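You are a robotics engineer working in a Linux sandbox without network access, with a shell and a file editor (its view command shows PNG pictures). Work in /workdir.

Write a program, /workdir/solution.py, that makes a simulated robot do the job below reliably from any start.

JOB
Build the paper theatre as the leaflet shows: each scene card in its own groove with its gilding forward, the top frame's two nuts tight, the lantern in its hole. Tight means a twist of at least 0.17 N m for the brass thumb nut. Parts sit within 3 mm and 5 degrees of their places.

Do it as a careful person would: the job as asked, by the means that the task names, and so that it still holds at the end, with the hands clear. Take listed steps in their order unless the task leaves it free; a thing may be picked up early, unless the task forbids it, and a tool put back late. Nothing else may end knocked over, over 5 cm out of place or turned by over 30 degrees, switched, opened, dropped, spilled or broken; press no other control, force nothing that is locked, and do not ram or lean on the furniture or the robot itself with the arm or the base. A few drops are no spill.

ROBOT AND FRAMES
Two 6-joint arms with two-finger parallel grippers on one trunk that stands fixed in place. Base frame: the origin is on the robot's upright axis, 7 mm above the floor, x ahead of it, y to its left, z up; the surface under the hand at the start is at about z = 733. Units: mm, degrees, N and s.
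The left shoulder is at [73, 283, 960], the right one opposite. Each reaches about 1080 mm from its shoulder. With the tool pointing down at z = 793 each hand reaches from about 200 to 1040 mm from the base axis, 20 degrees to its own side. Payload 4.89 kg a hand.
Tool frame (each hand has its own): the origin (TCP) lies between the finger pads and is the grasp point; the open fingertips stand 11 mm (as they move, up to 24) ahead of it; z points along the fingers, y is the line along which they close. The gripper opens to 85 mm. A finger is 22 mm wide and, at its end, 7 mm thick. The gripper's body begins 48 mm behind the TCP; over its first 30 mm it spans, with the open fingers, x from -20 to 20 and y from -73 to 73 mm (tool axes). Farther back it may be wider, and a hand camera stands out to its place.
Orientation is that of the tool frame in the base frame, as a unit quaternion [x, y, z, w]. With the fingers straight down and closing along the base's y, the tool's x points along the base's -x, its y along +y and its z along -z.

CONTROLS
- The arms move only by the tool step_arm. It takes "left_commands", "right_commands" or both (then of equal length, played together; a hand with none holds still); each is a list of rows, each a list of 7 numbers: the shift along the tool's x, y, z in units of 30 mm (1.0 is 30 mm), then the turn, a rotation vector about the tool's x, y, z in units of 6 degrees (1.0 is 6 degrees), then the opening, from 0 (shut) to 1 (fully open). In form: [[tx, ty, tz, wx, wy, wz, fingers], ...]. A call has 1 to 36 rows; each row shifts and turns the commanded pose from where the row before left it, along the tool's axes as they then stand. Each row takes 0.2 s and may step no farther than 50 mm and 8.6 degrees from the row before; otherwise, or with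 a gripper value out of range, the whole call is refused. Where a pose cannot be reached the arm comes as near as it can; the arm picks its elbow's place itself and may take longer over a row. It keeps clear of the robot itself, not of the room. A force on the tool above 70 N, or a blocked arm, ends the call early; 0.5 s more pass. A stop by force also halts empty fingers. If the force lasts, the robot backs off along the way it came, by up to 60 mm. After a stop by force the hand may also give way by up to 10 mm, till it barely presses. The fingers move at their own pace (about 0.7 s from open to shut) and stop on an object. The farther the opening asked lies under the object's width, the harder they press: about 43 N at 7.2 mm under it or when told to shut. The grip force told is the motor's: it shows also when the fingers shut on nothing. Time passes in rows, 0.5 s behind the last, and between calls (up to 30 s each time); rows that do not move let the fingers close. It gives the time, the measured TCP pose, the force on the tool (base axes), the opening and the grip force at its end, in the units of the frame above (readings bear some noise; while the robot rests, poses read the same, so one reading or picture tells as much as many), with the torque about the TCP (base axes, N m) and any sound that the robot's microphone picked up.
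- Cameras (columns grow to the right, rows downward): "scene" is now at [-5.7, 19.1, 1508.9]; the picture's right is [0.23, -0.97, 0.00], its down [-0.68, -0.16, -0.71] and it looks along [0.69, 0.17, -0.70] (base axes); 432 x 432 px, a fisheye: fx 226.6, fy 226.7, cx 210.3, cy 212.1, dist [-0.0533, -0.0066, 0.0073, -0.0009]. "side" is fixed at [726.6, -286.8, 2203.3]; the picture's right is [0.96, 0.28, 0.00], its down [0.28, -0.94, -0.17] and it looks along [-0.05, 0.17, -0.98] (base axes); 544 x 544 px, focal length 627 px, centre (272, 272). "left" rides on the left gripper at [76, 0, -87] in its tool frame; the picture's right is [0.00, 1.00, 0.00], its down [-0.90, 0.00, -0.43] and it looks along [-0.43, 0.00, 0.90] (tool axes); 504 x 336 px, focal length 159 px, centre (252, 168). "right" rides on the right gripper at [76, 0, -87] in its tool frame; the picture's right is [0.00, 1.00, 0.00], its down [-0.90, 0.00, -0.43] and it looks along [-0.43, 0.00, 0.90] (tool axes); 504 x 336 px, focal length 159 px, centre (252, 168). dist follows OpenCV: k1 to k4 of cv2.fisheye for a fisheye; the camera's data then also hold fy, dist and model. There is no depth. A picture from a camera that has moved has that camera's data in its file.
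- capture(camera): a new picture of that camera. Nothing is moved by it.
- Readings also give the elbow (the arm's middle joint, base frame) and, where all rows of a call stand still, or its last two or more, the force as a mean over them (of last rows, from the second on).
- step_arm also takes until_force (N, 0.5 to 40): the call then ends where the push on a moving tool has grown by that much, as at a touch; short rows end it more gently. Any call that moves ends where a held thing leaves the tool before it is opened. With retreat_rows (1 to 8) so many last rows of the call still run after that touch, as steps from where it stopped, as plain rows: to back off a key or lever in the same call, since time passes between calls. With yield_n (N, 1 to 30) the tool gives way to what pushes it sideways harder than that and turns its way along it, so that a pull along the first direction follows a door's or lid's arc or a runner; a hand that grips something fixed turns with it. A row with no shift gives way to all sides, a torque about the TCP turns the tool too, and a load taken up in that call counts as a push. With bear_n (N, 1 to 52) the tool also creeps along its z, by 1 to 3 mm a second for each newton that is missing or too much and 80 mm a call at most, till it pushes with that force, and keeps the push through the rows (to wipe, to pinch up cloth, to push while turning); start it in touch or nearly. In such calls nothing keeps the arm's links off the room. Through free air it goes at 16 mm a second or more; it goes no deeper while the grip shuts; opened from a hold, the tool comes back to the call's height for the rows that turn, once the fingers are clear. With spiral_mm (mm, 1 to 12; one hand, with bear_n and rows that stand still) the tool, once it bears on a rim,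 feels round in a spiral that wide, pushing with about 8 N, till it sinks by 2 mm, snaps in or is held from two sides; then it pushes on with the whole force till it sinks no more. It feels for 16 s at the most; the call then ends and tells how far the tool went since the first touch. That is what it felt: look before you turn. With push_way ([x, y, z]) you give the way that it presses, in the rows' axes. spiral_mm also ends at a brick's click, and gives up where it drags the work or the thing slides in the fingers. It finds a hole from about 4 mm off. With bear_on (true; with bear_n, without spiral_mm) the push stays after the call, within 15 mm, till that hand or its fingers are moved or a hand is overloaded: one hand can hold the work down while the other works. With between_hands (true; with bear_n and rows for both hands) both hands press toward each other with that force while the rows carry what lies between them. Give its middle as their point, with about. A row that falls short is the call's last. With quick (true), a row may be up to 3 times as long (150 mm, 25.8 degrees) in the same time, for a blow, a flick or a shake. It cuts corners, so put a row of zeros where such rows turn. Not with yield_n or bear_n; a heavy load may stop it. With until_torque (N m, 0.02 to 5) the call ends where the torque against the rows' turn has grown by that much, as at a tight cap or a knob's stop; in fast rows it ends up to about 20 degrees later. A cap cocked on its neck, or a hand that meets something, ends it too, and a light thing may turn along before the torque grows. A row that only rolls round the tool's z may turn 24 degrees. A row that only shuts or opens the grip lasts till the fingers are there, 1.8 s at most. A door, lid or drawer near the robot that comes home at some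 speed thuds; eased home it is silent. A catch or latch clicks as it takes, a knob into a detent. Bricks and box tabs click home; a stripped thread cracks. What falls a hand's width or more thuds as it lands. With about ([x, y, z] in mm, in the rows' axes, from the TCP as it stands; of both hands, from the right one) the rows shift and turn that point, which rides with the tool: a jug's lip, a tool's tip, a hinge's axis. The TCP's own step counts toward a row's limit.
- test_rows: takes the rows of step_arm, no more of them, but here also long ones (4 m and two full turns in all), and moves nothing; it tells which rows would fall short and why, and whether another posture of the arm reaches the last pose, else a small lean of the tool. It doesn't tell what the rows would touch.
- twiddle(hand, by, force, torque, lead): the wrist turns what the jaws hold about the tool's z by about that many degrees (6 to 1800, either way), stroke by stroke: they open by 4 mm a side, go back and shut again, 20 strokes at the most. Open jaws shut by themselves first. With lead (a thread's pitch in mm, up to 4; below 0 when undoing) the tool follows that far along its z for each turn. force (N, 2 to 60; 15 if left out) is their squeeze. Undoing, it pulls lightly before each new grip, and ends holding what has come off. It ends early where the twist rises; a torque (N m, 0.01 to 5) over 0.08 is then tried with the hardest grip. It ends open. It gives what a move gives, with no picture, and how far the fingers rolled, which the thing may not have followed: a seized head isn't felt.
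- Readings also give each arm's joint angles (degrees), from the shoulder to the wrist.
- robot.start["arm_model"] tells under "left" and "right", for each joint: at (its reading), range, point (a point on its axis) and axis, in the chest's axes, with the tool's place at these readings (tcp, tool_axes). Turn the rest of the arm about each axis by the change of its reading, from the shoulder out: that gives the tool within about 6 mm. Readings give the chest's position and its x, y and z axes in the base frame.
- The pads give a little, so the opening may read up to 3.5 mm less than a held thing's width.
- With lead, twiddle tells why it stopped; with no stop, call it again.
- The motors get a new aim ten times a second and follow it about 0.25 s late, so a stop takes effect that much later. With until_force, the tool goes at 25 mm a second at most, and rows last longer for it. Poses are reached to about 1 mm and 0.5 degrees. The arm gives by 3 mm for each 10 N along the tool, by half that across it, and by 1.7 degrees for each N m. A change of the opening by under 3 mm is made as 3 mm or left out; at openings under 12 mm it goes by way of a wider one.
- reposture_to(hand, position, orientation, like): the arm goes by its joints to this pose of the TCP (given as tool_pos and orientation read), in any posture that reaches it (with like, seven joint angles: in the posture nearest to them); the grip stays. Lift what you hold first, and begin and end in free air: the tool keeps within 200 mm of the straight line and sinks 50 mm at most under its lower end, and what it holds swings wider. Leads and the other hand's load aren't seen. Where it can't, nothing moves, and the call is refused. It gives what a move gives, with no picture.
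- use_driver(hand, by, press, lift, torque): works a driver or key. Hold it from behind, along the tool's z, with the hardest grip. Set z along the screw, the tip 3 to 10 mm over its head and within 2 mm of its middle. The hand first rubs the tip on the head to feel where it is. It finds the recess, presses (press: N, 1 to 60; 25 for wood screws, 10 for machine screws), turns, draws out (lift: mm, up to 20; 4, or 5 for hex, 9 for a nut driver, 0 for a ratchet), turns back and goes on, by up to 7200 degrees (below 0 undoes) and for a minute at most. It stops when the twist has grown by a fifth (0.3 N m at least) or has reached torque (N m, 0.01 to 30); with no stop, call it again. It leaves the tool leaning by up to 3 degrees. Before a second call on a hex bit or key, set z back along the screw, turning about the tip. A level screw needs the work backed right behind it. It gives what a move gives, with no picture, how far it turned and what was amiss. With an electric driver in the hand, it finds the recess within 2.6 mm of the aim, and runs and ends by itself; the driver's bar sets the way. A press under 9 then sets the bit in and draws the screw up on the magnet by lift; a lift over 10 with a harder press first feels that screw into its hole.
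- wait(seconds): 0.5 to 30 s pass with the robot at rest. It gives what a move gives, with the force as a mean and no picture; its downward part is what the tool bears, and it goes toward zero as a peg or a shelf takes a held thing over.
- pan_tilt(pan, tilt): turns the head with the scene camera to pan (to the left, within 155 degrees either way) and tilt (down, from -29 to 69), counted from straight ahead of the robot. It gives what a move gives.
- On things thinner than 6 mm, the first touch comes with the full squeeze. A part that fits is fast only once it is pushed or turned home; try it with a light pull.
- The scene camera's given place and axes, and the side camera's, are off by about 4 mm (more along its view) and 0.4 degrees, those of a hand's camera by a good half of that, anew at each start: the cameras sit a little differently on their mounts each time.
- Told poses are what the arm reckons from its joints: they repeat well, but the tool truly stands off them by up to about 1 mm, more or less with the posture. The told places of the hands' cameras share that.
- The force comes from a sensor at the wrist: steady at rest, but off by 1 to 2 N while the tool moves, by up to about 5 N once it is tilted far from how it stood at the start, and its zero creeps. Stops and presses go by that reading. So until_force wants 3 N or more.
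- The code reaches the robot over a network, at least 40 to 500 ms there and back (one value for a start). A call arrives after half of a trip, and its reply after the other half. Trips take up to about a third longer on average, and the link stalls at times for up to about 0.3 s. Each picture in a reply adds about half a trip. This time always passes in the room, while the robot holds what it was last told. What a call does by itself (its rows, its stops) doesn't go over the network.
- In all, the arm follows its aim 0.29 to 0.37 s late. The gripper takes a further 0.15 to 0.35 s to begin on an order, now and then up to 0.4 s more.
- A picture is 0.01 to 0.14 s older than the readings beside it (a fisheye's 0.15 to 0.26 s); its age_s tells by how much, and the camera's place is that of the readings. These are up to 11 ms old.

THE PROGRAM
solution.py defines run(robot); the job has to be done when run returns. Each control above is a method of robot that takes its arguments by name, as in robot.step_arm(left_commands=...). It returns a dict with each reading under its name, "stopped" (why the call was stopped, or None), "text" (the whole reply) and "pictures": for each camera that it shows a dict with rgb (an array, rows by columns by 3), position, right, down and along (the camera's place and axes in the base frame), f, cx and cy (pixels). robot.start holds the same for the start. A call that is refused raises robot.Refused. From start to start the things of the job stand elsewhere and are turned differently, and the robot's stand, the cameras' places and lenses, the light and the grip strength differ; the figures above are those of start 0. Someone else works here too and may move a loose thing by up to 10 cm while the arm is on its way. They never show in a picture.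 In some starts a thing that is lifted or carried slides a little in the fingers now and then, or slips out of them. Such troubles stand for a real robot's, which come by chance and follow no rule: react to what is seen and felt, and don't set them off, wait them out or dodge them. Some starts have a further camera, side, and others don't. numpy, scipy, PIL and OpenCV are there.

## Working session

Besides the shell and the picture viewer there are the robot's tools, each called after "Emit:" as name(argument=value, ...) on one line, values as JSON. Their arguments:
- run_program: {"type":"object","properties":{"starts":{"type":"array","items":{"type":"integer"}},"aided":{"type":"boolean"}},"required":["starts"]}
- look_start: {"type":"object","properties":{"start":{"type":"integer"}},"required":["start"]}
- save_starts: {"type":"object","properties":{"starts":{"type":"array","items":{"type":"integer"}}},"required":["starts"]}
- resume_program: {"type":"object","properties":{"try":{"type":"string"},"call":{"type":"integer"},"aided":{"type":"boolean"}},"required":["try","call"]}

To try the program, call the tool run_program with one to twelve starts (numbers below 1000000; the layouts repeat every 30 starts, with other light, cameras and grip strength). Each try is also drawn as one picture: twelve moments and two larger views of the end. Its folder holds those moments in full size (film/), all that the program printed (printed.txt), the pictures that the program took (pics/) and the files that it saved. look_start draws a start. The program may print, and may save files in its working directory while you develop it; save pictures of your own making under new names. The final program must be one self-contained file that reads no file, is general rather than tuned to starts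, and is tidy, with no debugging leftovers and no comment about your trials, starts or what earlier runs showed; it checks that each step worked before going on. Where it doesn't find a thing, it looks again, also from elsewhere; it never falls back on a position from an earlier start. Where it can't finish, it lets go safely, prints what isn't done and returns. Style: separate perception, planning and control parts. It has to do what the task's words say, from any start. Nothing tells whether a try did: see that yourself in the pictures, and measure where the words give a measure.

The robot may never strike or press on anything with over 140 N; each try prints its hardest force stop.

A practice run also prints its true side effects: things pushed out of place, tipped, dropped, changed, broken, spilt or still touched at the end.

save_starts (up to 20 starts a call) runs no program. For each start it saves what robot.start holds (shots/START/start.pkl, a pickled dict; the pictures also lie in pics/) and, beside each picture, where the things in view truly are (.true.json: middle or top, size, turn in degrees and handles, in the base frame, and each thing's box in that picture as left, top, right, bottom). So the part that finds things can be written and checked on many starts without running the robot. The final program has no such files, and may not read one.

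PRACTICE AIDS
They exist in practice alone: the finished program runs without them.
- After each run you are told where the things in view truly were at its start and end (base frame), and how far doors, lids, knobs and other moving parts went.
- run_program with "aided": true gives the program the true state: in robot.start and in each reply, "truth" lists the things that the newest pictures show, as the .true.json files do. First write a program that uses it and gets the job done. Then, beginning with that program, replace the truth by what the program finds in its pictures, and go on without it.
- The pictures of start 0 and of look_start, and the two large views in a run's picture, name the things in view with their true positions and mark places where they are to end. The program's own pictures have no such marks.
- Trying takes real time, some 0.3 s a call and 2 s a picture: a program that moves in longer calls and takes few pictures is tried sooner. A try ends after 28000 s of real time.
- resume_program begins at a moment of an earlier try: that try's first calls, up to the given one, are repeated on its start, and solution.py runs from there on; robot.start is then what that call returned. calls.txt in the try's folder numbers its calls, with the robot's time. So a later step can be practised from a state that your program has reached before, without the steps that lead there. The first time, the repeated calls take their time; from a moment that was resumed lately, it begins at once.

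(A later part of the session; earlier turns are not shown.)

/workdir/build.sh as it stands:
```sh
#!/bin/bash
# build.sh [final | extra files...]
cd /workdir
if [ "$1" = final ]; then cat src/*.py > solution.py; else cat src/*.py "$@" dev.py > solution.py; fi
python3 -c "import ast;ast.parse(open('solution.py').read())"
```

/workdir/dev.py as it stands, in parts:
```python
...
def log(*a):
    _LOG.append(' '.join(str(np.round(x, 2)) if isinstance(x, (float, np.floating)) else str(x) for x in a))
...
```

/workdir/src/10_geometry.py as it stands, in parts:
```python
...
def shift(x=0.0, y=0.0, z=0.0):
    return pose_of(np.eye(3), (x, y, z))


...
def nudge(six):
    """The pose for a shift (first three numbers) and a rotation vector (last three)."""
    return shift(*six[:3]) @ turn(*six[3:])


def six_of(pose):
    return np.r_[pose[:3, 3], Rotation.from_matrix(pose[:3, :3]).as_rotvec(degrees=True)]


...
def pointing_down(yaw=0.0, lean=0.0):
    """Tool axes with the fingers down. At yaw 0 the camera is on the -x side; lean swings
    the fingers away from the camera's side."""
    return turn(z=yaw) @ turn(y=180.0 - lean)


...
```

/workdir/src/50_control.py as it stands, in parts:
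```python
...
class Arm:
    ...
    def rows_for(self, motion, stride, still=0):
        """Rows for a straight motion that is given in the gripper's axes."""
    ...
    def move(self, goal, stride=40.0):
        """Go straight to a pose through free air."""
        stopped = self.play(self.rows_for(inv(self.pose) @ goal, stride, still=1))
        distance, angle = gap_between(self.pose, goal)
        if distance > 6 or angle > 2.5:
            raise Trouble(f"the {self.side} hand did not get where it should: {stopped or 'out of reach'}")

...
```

```bash
cd /workdir && cut -c1-260 runs/007_start0/log.txt
```

```text
   fit OpenHand views=[1] x=[-0.63  0.29 -0.99 -0.22  0.03 -0.14] sd=[0.17 0.18 0.11 0.16 0.11 0.06] sup=0.98 n=128
   fit Plinth views=[1] x=[ 2.79  4.21 -2.33 -0.    0.01 -1.46] sd=[0.23 0.35 0.66 0.09 0.09 0.13] sup=0.93 n=255
   fit OpenHand views=[2] x=[-2.   -2.06  0.44 -0.22 -0.14  0.11] sd=[0.16 0.18 0.12 0.16 0.11 0.06] sup=0.98 n=123
#3 t=3.3 right step_arm n=10  p=[ 450.3 -519.  1080.3] w=85.2 F=[ 0.   0.2 -0.3] M=[-0.02  0.01  0.  ]  
#4 t=6.7 left step_arm n=13  p=[696.3 -88.  965.3] w=85.2 F=[-0.4  0.2  0.2] M=[-0.03 -0.06  0.01]  
#5 t=7.9 left step_arm n=2  p=[696.6 -88.1 940.9] w=85.2 F=[-0.2 -0.5  0.4] M=[ 0.06 -0.03  0.01]  
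#7 t=9.3 left step_arm n=2  p=[696.3 -87.9 965.4] w=85.2 F=[0.1 0.2 0. ] M=[-0.04  0.    0.  ]  
#8 t=11.2 left step_arm n=5  p=[666.2  30.2 965. ] w=85.2 F=[ 0.4 -0.1 -0.1] M=[0.02 0.04 0.01]  
#9 t=12.6 left step_arm n=3  p=[667.   29.3 921.3] w=85.2 F=[-0.1  0.1  0.4] M=[-0.02  0.    0.01]  
#11 t=14.2 left step_arm n=3  p=[666.6  29.3 965.7] w=85.2 F=[-0.1  0.3  0.1] M=[-0.06 -0.01  0.  ]  
#12 t=15.8 left step_arm n=4  p=[627.9 142.2 964.9] w=85.2 F=[ 0.1 -0.1  0.4] M=[0.01 0.   0.01]  
#13 t=17.1 left step_arm n=3  p=[628.2 142.4 921.5] w=85.2 F=[0.2 0.2 0.2] M=[-0.02  0.03  0.02]  
   fit OpenHand views=[6, 10, 14] x=[-1.96 -2.07  0.46 -0.24 -0.16  0.12] sd=[0.1  0.12 0.08 0.1  0.07 0.04] sup=0.97 n=367
   fit Plinth views=[6, 10, 14] x=[ 0.2   0.6   0.92 -0.05  0.13  0.28 -0.34] sd=[0.1  0.08 0.15 0.06 0.06 0.07 0.04] sup=0.95 n=762
roll left -0.34 [676.38 -89.22 751.59   0.     0.     4.83]
#15 t=18.8 left step_arm n=3  p=[628.  142.4 965.7] w=85.2 F=[ 0.2  0.2 -0.4] M=[-0.03  0.02 -0.01]  
#16 t=22.0 left step_arm n=12  p=[ 450.7  520.1 1082.8] w=85.2 F=[0.3 0.1 0.2] M=[-0.01  0.02  0.01]  
#17 t=25.7 right step_arm n=14  p=[695.9 -87.8 965.7] w=85.2 F=[0.  0.  0.1] M=[ 0.   -0.01  0.01]  
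#18 t=26.8 right step_arm n=2  p=[696.9 -87.7 942.3] w=85.2 F=[ 0.  -0.1  0. ] M=[ 0.02 -0.01  0.01]  
#20 t=28.2 right step_arm n=2  p=[696.8 -87.9 966.2] w=85.2 F=[ 0.1 -0.2 -0.1] M=[0.03 0.02 0.  ]  
#21 t=30.0 right step_arm n=5  p=[ 686.7 -208.6  966.3] w=85.2 F=[-0.1  0.2 -0.5] M=[-0.02 -0.01  0.  ]  
#22 t=31.4 right step_arm n=3  p=[ 686.5 -208.9  921.3] w=85.2 F=[ 0.1 -0.2  0. ] M=[0.03 0.02 0.01]  
#24 t=33.0 right step_arm n=3  p=[ 686.5 -209.1  966.6] w=85.2 F=[ 0.1 -0.1 -0.5] M=[ 0.03  0.01 -0.01]  
#25 t=34.5 right step_arm n=4  p=[ 666.8 -326.2  966.9] w=85.2 F=[-0.2 -0.1 -0.3] M=[ 0.02 -0.01  0.01]  
#26 t=35.9 right step_arm n=3  p=[ 666.5 -326.1  921.4] w=85.2 F=[-0.2 -0.2 -0.2] M=[ 0.04 -0.02  0.01]  
   fit OpenHand views=[19, 23, 27] x=[-0.69  0.28 -1.05 -0.22  0.07 -0.13] sd=[0.1  0.11 0.07 0.1  0.07 0.04] sup=0.97 n=378
   fit Plinth views=[19, 23, 27] x=[-0.27 -0.26 -0.7   0.    0.05 -0.27 -0.02] sd=[0.1  0.09 0.15 0.06 0.06 0.07 0.04] sup=0.93 n=746
roll right -0.02 [676.13 -89.5  750.89   0.     0.     4.56]
#28 t=38.8 left step_arm n=5  p=[ 450.7  519.7 1082.8] w=34.0 F=[0.  0.5 0.4] M=[-0.07 -0.01  0.01]  
#29 t=40.2 right step_arm n=3  p=[ 666.4 -325.7  966.2] w=85.2 F=[ 0.1  0.1 -0.3] M=[ 0.    0.02 -0.01]  
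#30 t=42.7 right step_arm n=9  p=[ 450.3 -520.9 1079.6] w=85.2 F=[0.  0.4 0.1] M=[-0.04  0.01  0.  ]  
#31 t=46.2 left step_arm n=13  p=[724.7 150.3 967.8] w=34.0 F=[-0.2  0.3  0. ] M=[-0.04 -0.03  0.02]  
#32 t=47.6 left step_arm n=3  p=[725.1 150.5 894.7] w=34.0 F=[0.2 0.3 0.5] M=[-0.04  0.02  0.01]  
   fit Wall views=[33] x=[-0.12  0.19 -0.58 -0.18 -0.79  0.12] sd=[0.14 0.12 0.37 0.2  0.18 0.12] sup=0.87 n=213
#34 t=51.2 left step_arm n=13  p=[693.2 176.6 884.1] w=34.0 F=[ 0.3 -0.1  0. ] M=[0.03 0.03 0.  ]  
   fit Wall views=[35] x=[ 0.02 -0.34 -0.36  0.02  0.44 -0.12] sd=[0.13 0.33 0.5  0.17 0.29 0.18] sup=0.82 n=108
   fit Wall views=[33, 35] x=[ 0.02  0.29  0.31 -0.01 -0.14  0.12] sd=[0.08 0.1  0.21 0.14 0.16 0.09] sup=0.84 n=317
pick [ 38.38 235.19  82.92  -0.18  -0.79   0.12] [ 38.41 234.85  82.56  -0.17  -0.35   0.  ] [ 38.43 235.14  82.87  -0.18  -0.49   0.12]
#36 t=52.9 left step_arm n=3  p=[692.  176.3 868.4] w=34.0 F=[0.2 0.4 0.8] M=[-0.05  0.03  0.02]  
#37 t=54.1 left step_arm n=2  p=[692.3 175.4 869.5] w=34.0 F=[ 0.5 -0.1  0.3] M=[0.02 0.07 0.01]  
#38 t=55.2 left step_arm n=2  p=[693.1 176.7 868.6] w=34.0 F=[ 0.2 -0.1  0.2] M=[0.02 0.02 0.01]  
#39 t=56.4 left step_arm n=2  p=[692.1 175.2 868.7] w=34.0 F=[ 0.4 -0.1  0. ] M=[0.   0.06 0.01]  
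#40 t=58.8 left step_arm n=8 {'until_force': 6} p=[692.2 175.1 838.8] w=34.0 F=[0.4 0.7 0.1] M=[-0.1   0.06  0.02]  
#42 t=61.4 left step_arm n=5  p=[692.3 175.2 839.1] w=14.0 F=[0.8 0.7 0.2] M=[-0.06  0.07  0.02]  
#44 t=63.8 left step_arm n=7  p=[691.8 175.7 898.9] w=14.0 F=[ 0.1  0.6 -1.1] M=[-0.06  0.02  0.  ]  
#45 t=65.1 left step_arm n=3  p=[691.4 176.8 965.8] w=14.0 F=[ 0.1  0.2 -1.2] M=[0.01 0.01 0.  ]  
#46 t=68.7 left step_arm n=13  p=[660.5 -22.2 969.5] w=14.0 F=[ 0.2  0.  -1.2] M=[-0.01  0.07  0.01]  
   fit Wall views=[47] x=[-0.25  0.18  0.3  -0.07  0.5   0.09] sd=[0.37 0.37 0.62 0.29 0.23 0.39] sup=0.91 n=60
held [-0.25  0.18  0.3  -0.07  0.5   0.09]
#48 t=71.1 left step_arm n=7  p=[659.2 -21.  882.1] w=14.0 F=[ 0.2  0.3 -0.8] M=[-0.05  0.06  0.  ]  
#49 t=72.3 left step_arm n=2  p=[659.1 -21.1 882. ] w=14.0 F=[ 0.   0.6 -0.5] M=[-0.1   0.04  0.01]  
#50 t=73.5 left step_arm n=2  p=[660.3 -21.4 882.5] w=14.0 F=[-0.1 -0.3 -0.9] M=[0.03 0.01 0.  ]  
#51 t=74.6 left step_arm n=2  p=[659.4 -20.9 882.3] w=14.0 F=[-0.1 -0.2 -0.9] M=[0.02 0.   0.02]  
   fit Wall views=[52] x=[-0.06  0.2   0.26  0.1  -0.16 -0.13] sd=[0.37 0.36 0.6  0.27 0.22 0.38] sup=0.92 n=61
held [-0.06  0.2   0.26  0.1  -0.16 -0.13]
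   fit Group views=[52] x=[-0.09  0.07 -0.41  0.    0.03  0.09] sd=[0.16 0.16 0.33 0.09 0.09 0.09] sup=0.90 n=177
plinth [-0.09  0.07 -0.41  0.    0.03  0.09]
#53 t=76.2 left step_arm n=3  p=[659.6 -21.7 856.7] w=14.0 F=[ 0.5  0.3 -0.4] M=[-0.06  0.11  0.02]  
#54 t=77.4 left step_arm n=2  p=[659.2 -20.6 857.6] w=14.0 F=[ 0.1  0.2 -0.5] M=[-0.04  0.04  0.01]  
#55 t=78.6 left step_arm n=2  p=[659.7 -21.8 855.8] w=14.0 F=[-0.2  0.4 -0.8] M=[-0.07  0.01  0.02]  
#56 t=79.8 left step_arm n=2  p=[659.2 -20.7 856.3] w=14.0 F=[ 0.   0.1 -0.5] M=[-0.02  0.03  0.01]  
   fit Wall views=[57] x=[-0.11  0.27 -0.05  0.61  0.08 -0.13] sd=[0.37 0.37 0.65 0.28 0.23 0.38] sup=0.92 n=61
held [-0.11  0.27 -0.05  0.61  0.08 -0.13]
   fit Group views=[57] x=[-0.16  0.06 -0.44  0.    0.02  0.04] sd=[0.14 0.16 0.28 0.09 0.08 0.08] sup=0.89 n=169
plinth [-0.16  0.06 -0.44  0.    0.02  0.04]
#58 t=81.2 left step_arm n=2  p=[660.  -20.6 856.1] w=14.0 F=[-0.1  0.2 -0.7] M=[-0.04  0.    0.01]  
#59 t=82.3 left step_arm n=2  p=[660.4 -21.4 855.4] w=14.0 F=[-0.3  0.3 -0.8] M=[-0.05 -0.01  0.  ]  
#60 t=83.5 left step_arm n=2  p=[659.4 -21.4 855. ] w=14.0 F=[-0.1  0.1 -0.6] M=[-0.03  0.01  0.01]  
#61 t=84.6 left step_arm n=2  p=[659.2 -20.6 855.8] w=14.0 F=[ 0.   0.  -0.8] M=[-0.02  0.02  0.  ]  
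#63 t=87.5 left step_arm n=22 {'until_force': 5} p=[658.9 -21.1 848.8] w=14.0 F=[ 0.4  0.1 -0.5] M=[-0.09  0.08 -0.02] stopped in row 10 (left hand): the force on the tool changed by as much as was asked; the commanded pose now lies on the row's line, as far a
sank 7.0 stopped in row 10 (left hand): the force on the tool changed by as much as was asked; the commanded pose now lies on the row's line, as far along as the tool got
#64 t=88.7 left wait n=0 {'seconds': 0.5} p=[659.7 -21.2 849.7] w=14.0 F=[-0.1  0.2 -0.2] M=[-0.05  0.05  0.  ]  
#66 t=91.1 left step_arm n=5  p=[659.7 -21.2 849.7] w=26.0 F=[0.1 0.5 0. ] M=[-0.08  0.01  0.01]  
#67 t=93.1 left step_arm n=6  p=[659.4 -21.2 909.5] w=26.0 F=[ 0.1 -0.1 -0.3] M=[0.   0.02 0.  ]  
   fit Group views=[68] x=[ 0.17  0.11 -0.58 -0.02  0.04 -0.03] sd=[0.16 0.15 0.34 0.09 0.09 0.1 ] sup=0.88 n=205
plinth [ 0.17  0.11 -0.58 -0.02  0.04 -0.03]
   fit Wall views=[68] x=[ 0.03 -0.62  2.71 -0.    0.09 -0.01] sd=[0.11 0.34 0.58 0.22 0.26 0.15] sup=0.99 n=141
wall at [ 0.03 -0.62  2.71 -0.    0.09 -0.01]
#69 t=95.9 right step_arm n=5  p=[ 450.4 -520.9 1079.6] w=34.5 F=[-0.1  0.   0.1] M=[-0.01 -0.01 -0.01]  
#70 t=97.3 left step_arm n=3  p=[659.2 -20.9 965.6] w=26.0 F=[-0.3  0.4  0.2] M=[-0.06 -0.05  0.  ]  
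#71 t=101.2 left step_arm n=16  p=[ 451.6  521.  1079.3] w=26.0 F=[-0.2 -0.2  0.2] M=[ 0.02 -0.03  0.01]  
#72 t=104.0 right step_arm n=10  p=[ 722.6 -321.2  965.9] w=34.5 F=[ 0.2  0.1 -0.1] M=[-0.03  0.04  0.  ]  
#73 t=105.4 right step_arm n=3  p=[ 723.1 -321.4  894.2] w=34.5 F=[ 0.2 -0.2  0.3] M=[0.03 0.04 0.  ]  
   fit Wall views=[74] x=[ 0.22 -0.28 -0.18 -0.04 -0.83  0.15] sd=[0.13 0.12 0.38 0.2  0.17 0.12] sup=0.88 n=216
#75 t=109.0 right step_arm n=13  p=[ 695.  -351.8  883.7] w=34.5 F=[ 0.3  0.1 -0.3] M=[-0.01  0.05  0.  ]  
   fit Wall views=[76] x=[-0.35  0.62 -0.27  0.07  0.51 -0.37] sd=[0.13 0.33 0.54 0.17 0.26 0.2 ] sup=0.90 n=114
   fit Wall views=[74, 76] x=[ 0.16 -0.53  0.66 -0.   -0.43  0.14] sd=[0.09 0.1  0.24 0.14 0.16 0.1 ] sup=0.82 n=307
pick [  -1.78 -235.28   83.32   -0.04   -0.83    0.15] [  -2.12 -234.66   83.04    0.03   -0.32   -0.22] [  -1.97 -235.19   83.7     0.03   -0.74   -0.08]
#77 t=110.6 right step_arm n=3  p=[ 694.8 -351.   868.2] w=34.5 F=[ 0.  -0.1  0. ] M=[0.01 0.01 0.01]  
#78 t=111.7 right step_arm n=2  p=[ 695.2 -352.1  868.4] w=34.5 F=[ 0.3 -0.1  0.3] M=[0.01 0.05 0.01]  
#79 t=112.9 right step_arm n=2  p=[ 693.9 -351.6  869.3] w=34.5 F=[0.6 0.  0.1] M=[0.01 0.1  0.01]  
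#80 t=114.1 right step_arm n=2  p=[ 695.  -350.9  868.3] w=34.5 F=[0.  0.  0.5] M=[0.   0.01 0.  ]  
#81 t=116.5 right step_arm n=8 {'until_force': 6} p=[ 695.4 -351.4  838.7] w=34.5 F=[ 0.1 -0.2  0.4] M=[0.02 0.04 0.01]  
#83 t=118.9 right step_arm n=5  p=[ 695.3 -351.4  838.7] w=14.0 F=[-0.8 -0.2  2.2] M=[-0.16  0.06 -0.02]  
#85 t=121.3 right step_arm n=7  p=[ 694.3 -351.5  898.5] w=14.0 F=[ 0.5 -0.4 -1.1] M=[0.03 0.07 0.  ]  
#86 t=122.7 right step_arm n=3  p=[ 695.3 -351.4  965.8] w=14.0 F=[ 0.5  0.1 -1.1] M=[-0.03  0.07  0.  ]  
#87 t=126.0 right step_arm n=13  p=[ 669.3 -159.6  966.1] w=14.0 F=[-0.2 -0.3 -0.6] M=[0.03 0.   0.01]  
   fit Wall views=[88] x=[ 0.42 -0.45  0.26  0.19  0.22  0.31] sd=[0.35 0.41 0.75 0.3  0.23 0.38] sup=0.84 n=54
held [ 0.42 -0.45  0.26  0.19  0.22  0.31]
#89 t=128.4 right step_arm n=7  p=[ 670.5 -159.2  881.9] w=14.0 F=[-0.2 -0.2 -0.8] M=[ 0.03 -0.01  0.01]  
#90 t=129.6 right step_arm n=2  p=[ 670.5 -159.2  881.7] w=14.0 F=[ 0.  -0.3 -0.7] M=[0.04 0.03 0.01]  
#91 t=130.8 right step_arm n=2  p=[ 670.5 -159.2  881.7] w=14.0 F=[-0.1 -0.1 -0.9] M=[0.01 0.02 0.01]  
#92 t=131.9 right step_arm n=2  p=[ 670.4 -159.2  880.9] w=14.0 F=[ 0.   0.1 -0.7] M=[-0.02  0.02  0.01]  
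   fit Wall views=[93] x=[ 0.08 -0.25  0.32 -0.07  0.22  0.01] sd=[0.37 0.38 0.68 0.28 0.21 0.38] sup=0.95 n=61
held [ 0.08 -0.25  0.32 -0.07  0.22  0.01]
   fit Group views=[93] x=[ 0.86  0.6  -1.21  0.06  0.   -0.14] sd=[0.15 0.17 0.19 0.09 0.08 0.1 ] sup=0.89 n=285
plinth [ 0.86  0.6  -1.21  0.06  0.   -0.14]
#94 t=133.6 right step_arm n=3  p=[ 670.6 -159.3  855.2] w=14.0 F=[ 0.5  0.1 -0.6] M=[-0.02  0.11  0.01]  
#95 t=134.7 right step_arm n=2  p=[ 671.5 -158.9  854.9] w=14.0 F=[ 0.   0.3 -0.6] M=[-0.05  0.03  0.01]  
#96 t=135.9 right step_arm n=2  p=[ 670.2 -158.4  854.1] w=14.0 F=[ 0.3  0.  -0.8] M=[0.01 0.06 0.01]  
#97 t=137.1 right step_arm n=2  p=[ 671.3 -158.1  855.1] w=14.0 F=[ 0.1  0.4 -0.8] M=[-0.06  0.04  0.  ]  
   fit Wall views=[98] x=[ 0.01 -0.25 -0.23 -0.79  0.03 -0.03] sd=[0.37 0.39 0.7  0.3  0.24 0.39] sup=0.89 n=57
held [ 0.01 -0.25 -0.23 -0.79  0.03 -0.03]
   fit Group views=[98] x=[ 0.73  0.64 -0.74  0.06 -0.   -0.12] sd=[0.13 0.16 0.14 0.08 0.07 0.1 ] sup=0.91 n=269
plinth [ 0.73  0.64 -0.74  0.06 -0.   -0.12]
#99 t=138.5 right step_arm n=2  p=[ 671.2 -159.2  854.5] w=14.0 F=[ 0.1  0.1 -0.5] M=[-0.02  0.06  0.01]  
#100 t=139.7 right step_arm n=2  p=[ 671.2 -158.4  854.2] w=14.0 F=[ 0.2  0.  -0.4] M=[-0.01  0.07  0.01]  
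#101 t=140.9 right step_arm n=2  p=[ 671.2 -158.5  853.9] w=14.0 F=[ 0.2  0.  -0.6] M=[-0.01  0.06  0.01]  
#102 t=142.0 right step_arm n=2  p=[ 671.5 -158.9  854.5] w=14.0 F=[ 0.3  0.1 -0.8] M=[-0.02  0.07  0.  ]  
#104 t=144.4 right step_arm n=22 {'until_force': 5} p=[ 670.8 -158.6  850.3] w=14.0 F=[ 0.1 -0.4 -0.8] M=[0.05 0.04 0.01] stopped in row 8 (right hand): the force on the tool changed by as much as was asked; the commanded pose now lies on the row's line, as fa
sank 4.2 stopped in row 8 (right hand): the force on the tool changed by as much as was asked; the commanded pose now lies on the row's line, as far along as the tool got
#105 t=145.6 right wait n=0 {'seconds': 0.5} p=[ 670.8 -158.7  850. ] w=14.0 F=[ 0.1 -0.4 -1. ] M=[0.06 0.06 0.01]  
#107 t=148.0 right step_arm n=5  p=[ 670.8 -158.7  850. ] w=26.0 F=[ 0.2 -0.4  0.2] M=[0.06 0.04 0.  ]  
#108 t=149.7 right step_arm n=5  p=[ 670.8 -158.7  910. ] w=26.0 F=[0.2 0.2 0.1] M=[-0.02  0.04 -0.01]  
   fit Group views=[109] x=[ 0.48  0.54 -0.8   0.08  0.   -0.07] sd=[0.14 0.15 0.21 0.09 0.08 0.1 ] sup=0.88 n=314
plinth [ 0.48  0.54 -0.8   0.08  0.   -0.07]
   fit Wall views=[109] x=[ 0.17 -0.09  2.25  0.1  -0.01 -0.22] sd=[0.11 0.36 0.64 0.24 0.24 0.15] sup=0.99 n=141
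wall at [ 0.17 -0.09  2.25  0.1  -0.01 -0.22]
#110 t=152.2 right step_arm n=5  p=[ 670.8 -158.7  910.1] w=22.0 F=[ 0.3 -0.2  0. ] M=[0.02 0.04 0.  ]  
#111 t=153.5 right step_arm n=3  p=[ 670.6 -158.9  966.3] w=22.0 F=[ 0.5 -0.1 -0.2] M=[ 0.01  0.08 -0.01]  
#112 t=155.5 right step_arm n=6  p=[ 674.3 -326.1  965.1] w=22.0 F=[0.4 0.6 0.2] M=[-0.09  0.06  0.  ]  
#113 t=157.1 right step_arm n=4  p=[ 673.5 -325.   884.7] w=22.0 F=[ 0.3 -0.2  0.3] M=[0.03 0.05 0.01]  
   fit Card views=[114] x=[-0.67 -0.25  1.01 -0.01 -3.22  0.01] sd=[0.26 0.48 0.85 0.28 0.13 0.13] sup=0.94 n=152
#115 t=160.7 right step_arm n=13  p=[ 643.8 -342.9  885.5] w=22.0 F=[ 0.4 -0.1  0. ] M=[0.01 0.07 0.01]  
   fit Card views=[116] x=[-0.27 -0.18 -0.23 -0.02  0.86  0.09] sd=[0.14 0.55 0.9  0.19 0.15 0.13] sup=0.98 n=117
   fit Card views=[114, 116] x=[ 0.1  -0.08  0.85  0.01 -0.18  0.01] sd=[0.09 0.33 0.4  0.18 0.13 0.09] sup=0.79 n=223
pick [ -52.17 -235.25   74.51   -0.01   -3.22    0.01] [ -52.42 -235.42   74.26   -0.04   -2.36    0.1 ] [ -52.35 -235.5    75.11   -0.02   -2.55    0.11]
#117 t=162.1 right step_arm n=2  p=[ 643.6 -342.9  870.9] w=22.0 F=[0.  0.  0.2] M=[-0.01  0.    0.01]  
#118 t=163.3 right step_arm n=2  p=[ 643.9 -343.7  870.8] w=22.0 F=[0.3 0.1 0.4] M=[-0.01  0.05  0.01]  
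#119 t=164.4 right step_arm n=2  p=[ 643.9 -343.7  870.8] w=22.0 F=[0.  0.  0.2] M=[0.   0.01 0.01]  
#120 t=165.6 right step_arm n=2  p=[ 643.8 -342.9  870.8] w=22.0 F=[ 0.2 -0.2  0.5] M=[0.02 0.04 0.01]  
#121 t=168.0 right step_arm n=8 {'until_force': 6} p=[ 643.9 -342.7  840.5] w=22.0 F=[ 0.2 -0.2  0.6] M=[0.03 0.04 0.01]  
#123 t=170.6 right step_arm n=5  p=[ 644.  -342.7  840.6] w=3.2 F=[0.9 0.1 0.7] M=[ 0.01  0.   -0.05]  
#125 t=173.2 right step_arm n=8  p=[ 643.6 -343.4  900.4] w=2.8 F=[ 0.1  0.1 -0.4] M=[-0.02  0.02  0.  ]  
seat [64.27 -0.17 86.    0.    0.   -0.3 ]
#126 t=174.6 right step_arm n=3  p=[ 643.4 -343.3  966. ] w=2.8 F=[ 0.4  0.  -0.5] M=[-0.02  0.05 -0.02]  
#127 t=177.0 right step_arm n=8  p=[742.3 -99.2 978.1] w=2.8 F=[ 0.1 -0.2 -0.1] M=[0.03 0.03 0.  ]  
#128 t=178.2 right step_arm n=2  p=[742.1 -99.2 971.6] w=2.8 F=[0.2 0.3 0.2] M=[-0.05  0.04  0.  ]  
#129 t=179.4 right step_arm n=2  p=[742.6 -98.9 972.8] w=2.8 F=[0.  0.1 0.5] M=[-0.01  0.    0.  ]  
#130 t=180.5 right step_arm n=2  p=[742.5 -98.8 972.6] w=2.8 F=[0.  0.  0.1] M=[-0.01  0.    0.  ]  
#131 t=181.7 right step_arm n=2  p=[741.1 -99.1 971.4] w=2.8 F=[ 0.7 -0.2  0.4] M=[ 0.03  0.11 -0.01]  
   fit Card views=[132] x=[ 0.05  0.16 -0.3   0.34  1.57  0.  ] sd=[0.29 0.56 1.92 0.68 0.17 0.27] sup=0.98 n=54
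held [ 0.05  0.16 -0.3   0.34  1.57  0.  ]
   fit Group views=[132] x=[-0.21  0.49 -0.53  0.01 -0.07 -0.09] sd=[0.15 0.13 0.4  0.08 0.08 0.09] sup=0.86 n=316
plinth [-0.21  0.49 -0.53  0.01 -0.07 -0.09]
#133 t=183.3 right step_arm n=3  p=[741.8 -98.  944.7] w=2.8 F=[ 0.3 -0.1 -0.1] M=[0.01 0.04 0.01]  
#134 t=184.5 right step_arm n=2  p=[741.8 -99.3 944.5] w=2.8 F=[ 0.3  0.1 -0.3] M=[-0.02  0.05  0.01]  
#135 t=185.7 right step_arm n=2  p=[740.6 -98.4 944.6] w=2.8 F=[ 0.3  0.2 -0.3] M=[-0.03  0.06  0.  ]  
#136 t=186.8 right step_arm n=2  p=[741.6 -98.3 943.4] w=2.8 F=[ 0.1  0.1 -0.6] M=[-0.02  0.02  0.01]  
   fit Card views=[137] x=[ 0.11  0.06 -0.04  0.19  0.2  -0.03] sd=[0.28 0.55 1.95 0.58 0.16 0.27] sup=1.00 n=55
held [ 0.11  0.06 -0.04  0.19  0.2  -0.03]
   fit Group views=[137] x=[ 0.02  0.27  0.08  0.01 -0.1  -0.13] sd=[0.15 0.12 0.38 0.07 0.08 0.09] sup=0.85 n=276
plinth [ 0.02  0.27  0.08  0.01 -0.1  -0.13]
#138 t=188.3 right step_arm n=2  p=[740.7 -99.2 943.3] w=2.8 F=[0.3 0.  0.2] M=[-0.01  0.05  0.01]  
#139 t=189.4 right step_arm n=2  p=[741.9 -99.3 943.4] w=2.8 F=[ 0.1  0.  -0.2] M=[-0.02  0.03  0.01]  
#140 t=190.6 right step_arm n=2  p=[741.7 -98.2 942.2] w=2.8 F=[0.4 0.  0.1] M=[-0.01  0.07  0.02]  
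#141 t=191.8 right step_arm n=2  p=[740.8 -99.4 943.4] w=2.8 F=[-0.1  0.1 -0.1] M=[-0.03  0.    0.  ]  
#143 t=195.2 right step_arm n=12 {'until_force': 4} p=[740.9 -99.3 931.4] w=2.8 F=[ 0.4 -0.1  0.4] M=[0.01 0.04 0.  ]  
sank 12.0 None
#145 t=199.8 right step_arm n=18 {'until_force': 5} p=[740.8 -99.9 861. ] w=2.8 F=[ 0.8  0.9 -0.2] M=[0.01 0.02 0.01]  
#146 t=201.4 right step_arm n=12 {'until_force': 4} p=[740.3 -99.9 858.5] w=2.8 F=[ 1.5  0.5 -0.3] M=[0.   0.04 0.  ] stopped in row 5 (right hand): the force on the tool changed by as much as was asked; the commanded pose now lies on the row's line, as far al
sank 84.9 stopped in row 5 (right hand): the force on the tool changed by as much as was asked; the commanded pose now lies on the row's line, as far along as the tool got
#147 t=202.6 right wait n=0 {'seconds': 0.5} p=[740.3 -99.9 858.8] w=2.8 F=[1.  0.3 0.2] M=[0.01 0.08 0.  ]  
#149 t=205.0 right step_arm n=5  p=[740.3 -99.9 858.8] w=12.8 F=[0.6 0.1 0.6] M=[-0.03  0.1   0.02]  
#150 t=206.7 right step_arm n=5  p=[ 739.5 -100.4  918.9] w=12.8 F=[ 0.3 -0.4  0.1] M=[0.05 0.05 0.  ]  
   fit Group views=[151] x=[-0.69  0.25 -0.37 -0.01 -0.08 -0.14] sd=[0.15 0.12 0.33 0.07 0.08 0.09] sup=0.78 n=272
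plinth [-0.69  0.25 -0.37 -0.01 -0.08 -0.14]
   fit Card views=[151] x=[ 0.01 -0.34  0.3  -0.01 -0.    0.2 ] sd=[0.13 0.91 1.65 0.3  0.5  0.17] sup=0.91 n=84
card at [ 0.01 -0.34  0.3  -0.01 -0.    0.2 ]
#152 t=209.0 left step_arm n=5  p=[ 451.4  520.8 1079.9] w=22.0 F=[0.3 0.1 0.7] M=[-0.02  0.04  0.  ]  
#153 t=210.3 right step_arm n=3  p=[ 739.5 -100.2  966.2] w=12.8 F=[0.4 0.  0.2] M=[0.   0.07 0.  ]  
#154 t=214.1 right step_arm n=15  p=[ 448.6 -519.7 1080.2] w=12.8 F=[0.6 0.1 0.3] M=[-0.02  0.1   0.01]  
#155 t=217.2 left step_arm n=12  p=[636.5 143.2 965.7] w=22.0 F=[-0.2  0.5  0.5] M=[-0.08 -0.02  0.01]  
#156 t=218.8 left step_arm n=4  p=[637.1 143.5 885.2] w=22.0 F=[-0.2  0.7  0.5] M=[-0.1  -0.04  0.01]  
   fit Card views=[157] x=[ 0.02  0.32  0.57  0.   -1.73 -0.1 ] sd=[0.26 0.48 0.82 0.28 0.14 0.14] sup=0.91 n=148
#158 t=222.4 left step_arm n=13  p=[605.7 156.6 886.2] w=22.0 F=[-0.3  0.7  0.5] M=[-0.1  -0.05  0.  ]  
   fit Card views=[159] x=[-0.39  0.89  0.1   0.01 -0.    0.43] sd=[0.13 0.95 0.87 0.2  0.15 0.14] sup=0.89 n=106
   fit Card views=[157, 159] x=[ 0.06 -0.72  0.89  0.06 -0.07 -0.28] sd=[0.1  0.4  0.39 0.18 0.1  0.09] sup=0.87 n=244
pick [-49.98 235.32  74.07   0.    -1.73  -0.1 ] [-50.36 236.21  74.15   0.    -1.73   0.33] [-50.33 235.49  75.04   0.06  -1.8    0.05]
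#160 t=223.8 left step_arm n=2  p=[604.8 156.2 871.7] w=22.0 F=[-0.2  0.6  0.5] M=[-0.09 -0.02  0.02]  
#161 t=225.0 left step_arm n=2  p=[604.6 157.3 871.7] w=22.0 F=[-0.4  0.6  0.6] M=[-0.08 -0.06  0.02]  
#162 t=226.2 left step_arm n=2  p=[605.1 156.2 870.9] w=22.0 F=[-0.3  0.5  0.1] M=[-0.07 -0.06  0.03]  
#163 t=227.3 left step_arm n=2  p=[605.3 157.5 871.8] w=22.0 F=[-0.1  0.3  0.8] M=[-0.04 -0.03  0.01]  
#164 t=229.7 left step_arm n=8 {'until_force': 6} p=[605.6 157.2 841.1] w=22.0 F=[0.  0.2 0.5] M=[-0.02  0.    0.02]  
#166 t=232.3 left step_arm n=5  p=[605.6 157.2 841.3] w=2.8 F=[-0.1  0.6  0.6] M=[-0.09 -0.02  0.01]  
#168 t=234.9 left step_arm n=8  p=[604.7 157.2 900.9] w=2.8 F=[-0.2  0.5 -0.3] M=[-0.06 -0.04  0.01]  
seat [48.27 -0.13 86.    0.    0.   -0.3 ]
#169 t=236.2 left step_arm n=3  p=[604.5 157.2 966. ] w=2.8 F=[-0.1  0.4 -0.3] M=[-0.06 -0.01  0.  ]  
#170 t=238.6 left step_arm n=8  p=[725.7 -68.9 978.4] w=2.8 F=[-0.1  0.8  0.3] M=[-0.11 -0.03  0.02]  
#171 t=239.8 left step_arm n=2  p=[723.9 -70.6 972.9] w=2.8 F=[-0.7  0.4  0.5] M=[-0.05 -0.11  0.02]  
#172 t=240.9 left step_arm n=2  p=[724.7 -70.4 973. ] w=2.8 F=[-0.1  0.8  0.1] M=[-0.12 -0.02  0.02]  
#173 t=242.1 left step_arm n=2  p=[724.5 -69.3 973.9] w=2.8 F=[0.  0.9 0.3] M=[-0.13  0.    0.01]  
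#174 t=243.3 left step_arm n=2  p=[723.8 -70.4 972.6] w=2.8 F=[0.4 0.6 0. ] M=[-0.08  0.05  0.01]  
   fit Card views=[175] x=[ 0.48  0.05  0.    0.57 -0.5   0.13] sd=[0.29 0.8  1.94 1.74 0.2  0.3 ] sup=0.70 n=40
held [ 0.48  0.05  0.    0.57 -0.5   0.13]
   fit Group views=[175] x=[-0.5   0.17 -0.96  0.   -0.05 -0.14] sd=[0.12 0.14 0.37 0.08 0.08 0.08] sup=0.81 n=377
plinth [-0.5   0.17 -0.96  0.   -0.05 -0.14]
#176 t=244.9 left step_arm n=3  p=[723.7 -69.6 943.8] w=2.8 F=[0.4 0.5 0.3] M=[-0.08  0.05  0.02]  
#177 t=246.1 left step_arm n=2  p=[723.5 -69.6 943.8] w=2.8 F=[0.1 0.5 0.2] M=[-0.08  0.02  0.02]  
#178 t=247.3 left step_arm n=2  p=[723.9 -70.5 945. ] w=2.8 F=[ 0.   0.7 -0.1] M=[-0.1   0.    0.01]  
#179 t=248.5 left step_arm n=2  p=[723.4 -69.6 943.1] w=2.8 F=[-0.1  0.5  0. ] M=[-0.07 -0.01  0.01]  
   fit Card views=[180] x=[ 0.21 -0.08 -0.02  0.51  0.22 -0.07] sd=[0.28 0.61 1.93 0.57 0.19 0.29] sup=0.75 n=43
held [ 0.21 -0.08 -0.02  0.51  0.22 -0.07]
   fit Group views=[180] x=[-0.76 -0.07 -1.06  0.05 -0.07 -0.1 ] sd=[0.11 0.13 0.38 0.07 0.08 0.08] sup=0.84 n=364
plinth [-0.76 -0.07 -1.06  0.05 -0.07 -0.1 ]
#181 t=249.9 left step_arm n=2  p=[722.9 -70.4 943.2] w=2.8 F=[0.4 0.6 2.6] M=[ 0.04 -0.04  0.  ]  
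#182 t=251.1 left step_arm n=2  p=[722.8 -69.5 943. ] w=2.8 F=[-0.3  0.6  5.2] M=[0.19 0.03 0.02]  
#183 t=252.3 left step_arm n=2  p=[723.1 -70.2 943.1] w=2.8 F=[-0.4  0.4  7.7] M=[0.29 0.   0.01]  
#184 t=253.5 left step_arm n=2  p=[723.  -70.1 942.3] w=2.8 F=[0.3 0.5 7.5] M=[0.25 0.01 0.01]  
#186 t=255.1 left step_arm n=12 {'until_force': 4} p=[722.7 -69.9 942.3] w=2.8 F=[0.1 0.5 1.8] M=[-0.09 -0.03  0.01] stopped in row 4 (left hand): the force on the tool changed by as much as was asked; the commanded pose now lies on the row's line, as far alon
sank 0.0 stopped in row 4 (left hand): the force on the tool changed by as much as was asked; the commanded pose now lies on the row's line, as far along as the tool got
cpu 1.81
```

View /workdir/runs/007_start0/film.png

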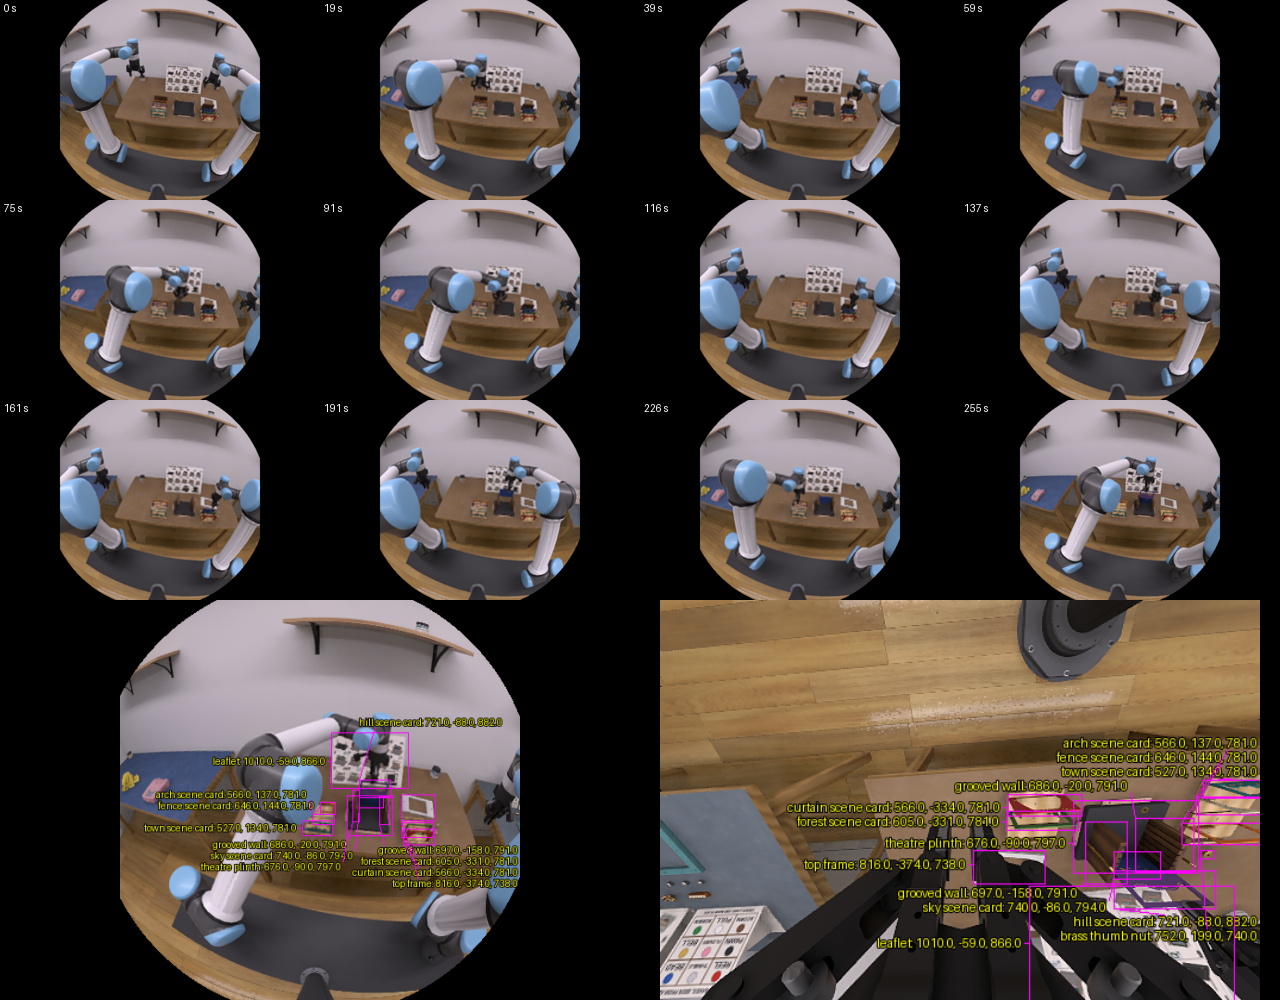

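```bash
cd /workdir && cat > exp/e2.py <<'EOF'

def run(robot):
    rd = dict(robot.start); a = Arm(robot, rd, 'right')
    G = shift(680, -150, 960) @ pointing_down(0)
    a.move(G)
    st = dict(c=G.copy())
    def do(tag, six, stride=40, still=1, **k):
        m = nudge(np.array(six, float)); before = a.pose
        a.robot.step_arm  # noqa
        r = robot.step_arm(right_commands=a.rows_for(m, stride, still), **k); rd.update(r)
        st['c'] = st['c'] @ m
        log(tag, six, 'err', six_of(inv(st['c']) @ a.pose), 'moved', six_of(inv(before) @ a.pose))
    for i in range(3): do('zero', [0]*6)
    for s in (1, -1):
        for i in range(6): do('p.2', [.2*s,0,0,0,0,0])
    for s in (1, -1):
        for i in range(4): do('p.5', [0,.5*s,0,0,0,0])
    for s in (1, -1):
        for i in range(5): do('uf.3', [.3*s,0,0,0,0,0], until_force=10)
    for s in (1, -1):
        for i in range(3): do('uf1', [0,s,0,0,0,0], until_force=10)
    for i in range(6): do('pz5', [0,0,5*(-1)**i,0,0,0])
    for i in range(6): do('ufz5', [0,0,5*(-1)**i,0,0,0], until_force=10)
    for i in range(6): do('slowz5', [0,0,5*(-1)**i,0,0,0], stride=1)
    for i in range(4): do('ufz50', [0,0,50*(-1)**i,0,0,0], stride=4, until_force=10)
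    for i in range(4): do('pz50', [0,0,50*(-1)**i,0,0,0], stride=4)
    for i in range(4): do('rot', [0,0,0,0,0,.3*(-1)**i])
    for i in range(4): do('ufrot', [0,0,0,.3*(-1)**i,0,0], until_force=10)
    for i in range(4): do('nostill', [1*(-1)**i,0,0,0,0,0], still=0)
EOF
./build.sh exp/e2.py
```

```text
(no output)
```

Emit:
run_program(starts=[0])

```text
start 0: the program ran to its end; ended at 115 s after 78 calls; force stops 0; side effects: none; picture: runs/008_start0/film.png
truly, at the start (base frame, mm): grooved wall middle [695.0, 148.0, 786.0], turned -175.0 degrees; grooved wall middle [693.0, -324.0, 786.0], turned -175.0 degrees; sky scene card middle [644.0, -328.0, 781.0], turned -85.0 degrees; hill scene card middle [607.0, 140.0, 781.0], turned -85.0 degrees; town scene card middle [527.0, 134.0, 781.0], turned -85.0 degrees; forest scene card middle [605.0, -331.0, 781.0], turned -85.0 degrees; fence scene card middle [646.0, 144.0, 781.0], turned -85.0 degrees; curtain scene card middle [566.0, -334.0, 781.0], turned -85.0 degrees; arch scene card middle [566.0, 137.0, 781.0], turned -85.0 degrees; top frame middle [816.0, -374.0, 738.0], turned -96.0 degrees; toy street lantern middle [645.0, -448.0, 772.0], turned -85.0 degrees; brass thumb nut middle [752.0, 199.0, 740.0], turned 108.0 degrees; brass thumb nut middle [654.0, 334.0, 740.0], turned 66.0 degrees; theatre plinth middle [676.0, -90.0, 797.0], turned -85.0 degrees; leaflet middle [1010.0, -59.0, 866.0], turned -82.0 degrees
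truly, at the end (base frame, mm): grooved wall middle [695.0, 148.0, 786.0], turned -175.0 degrees; grooved wall middle [693.0, -324.0, 786.0], turned -175.0 degrees; sky scene card middle [644.0, -328.0, 781.0], turned -85.0 degrees; hill scene card middle [607.0, 140.0, 781.0], turned -85.0 degrees; town scene card middle [527.0, 134.0, 781.0], turned -85.0 degrees; forest scene card middle [605.0, -331.0, 781.0], turned -85.0 degrees; fence scene card middle [646.0, 144.0, 781.0], turned -85.0 degrees; curtain scene card middle [566.0, -334.0, 781.0], turned -85.0 degrees; arch scene card middle [566.0, 137.0, 781.0], turned -85.0 degrees; top frame middle [816.0, -374.0, 738.0], turned -96.0 degrees; toy street lantern middle [645.0, -448.0, 772.0], turned -85.0 degrees; brass thumb nut middle [752.0, 199.0, 740.0], turned 108.0 degrees; brass thumb nut middle [654.0, 334.0, 740.0], turned 66.0 degrees; theatre plinth middle [676.0, -90.0, 797.0], turned -85.0 degrees; leaflet middle [1010.0, -59.0, 866.0], turned -82.0 degrees
```

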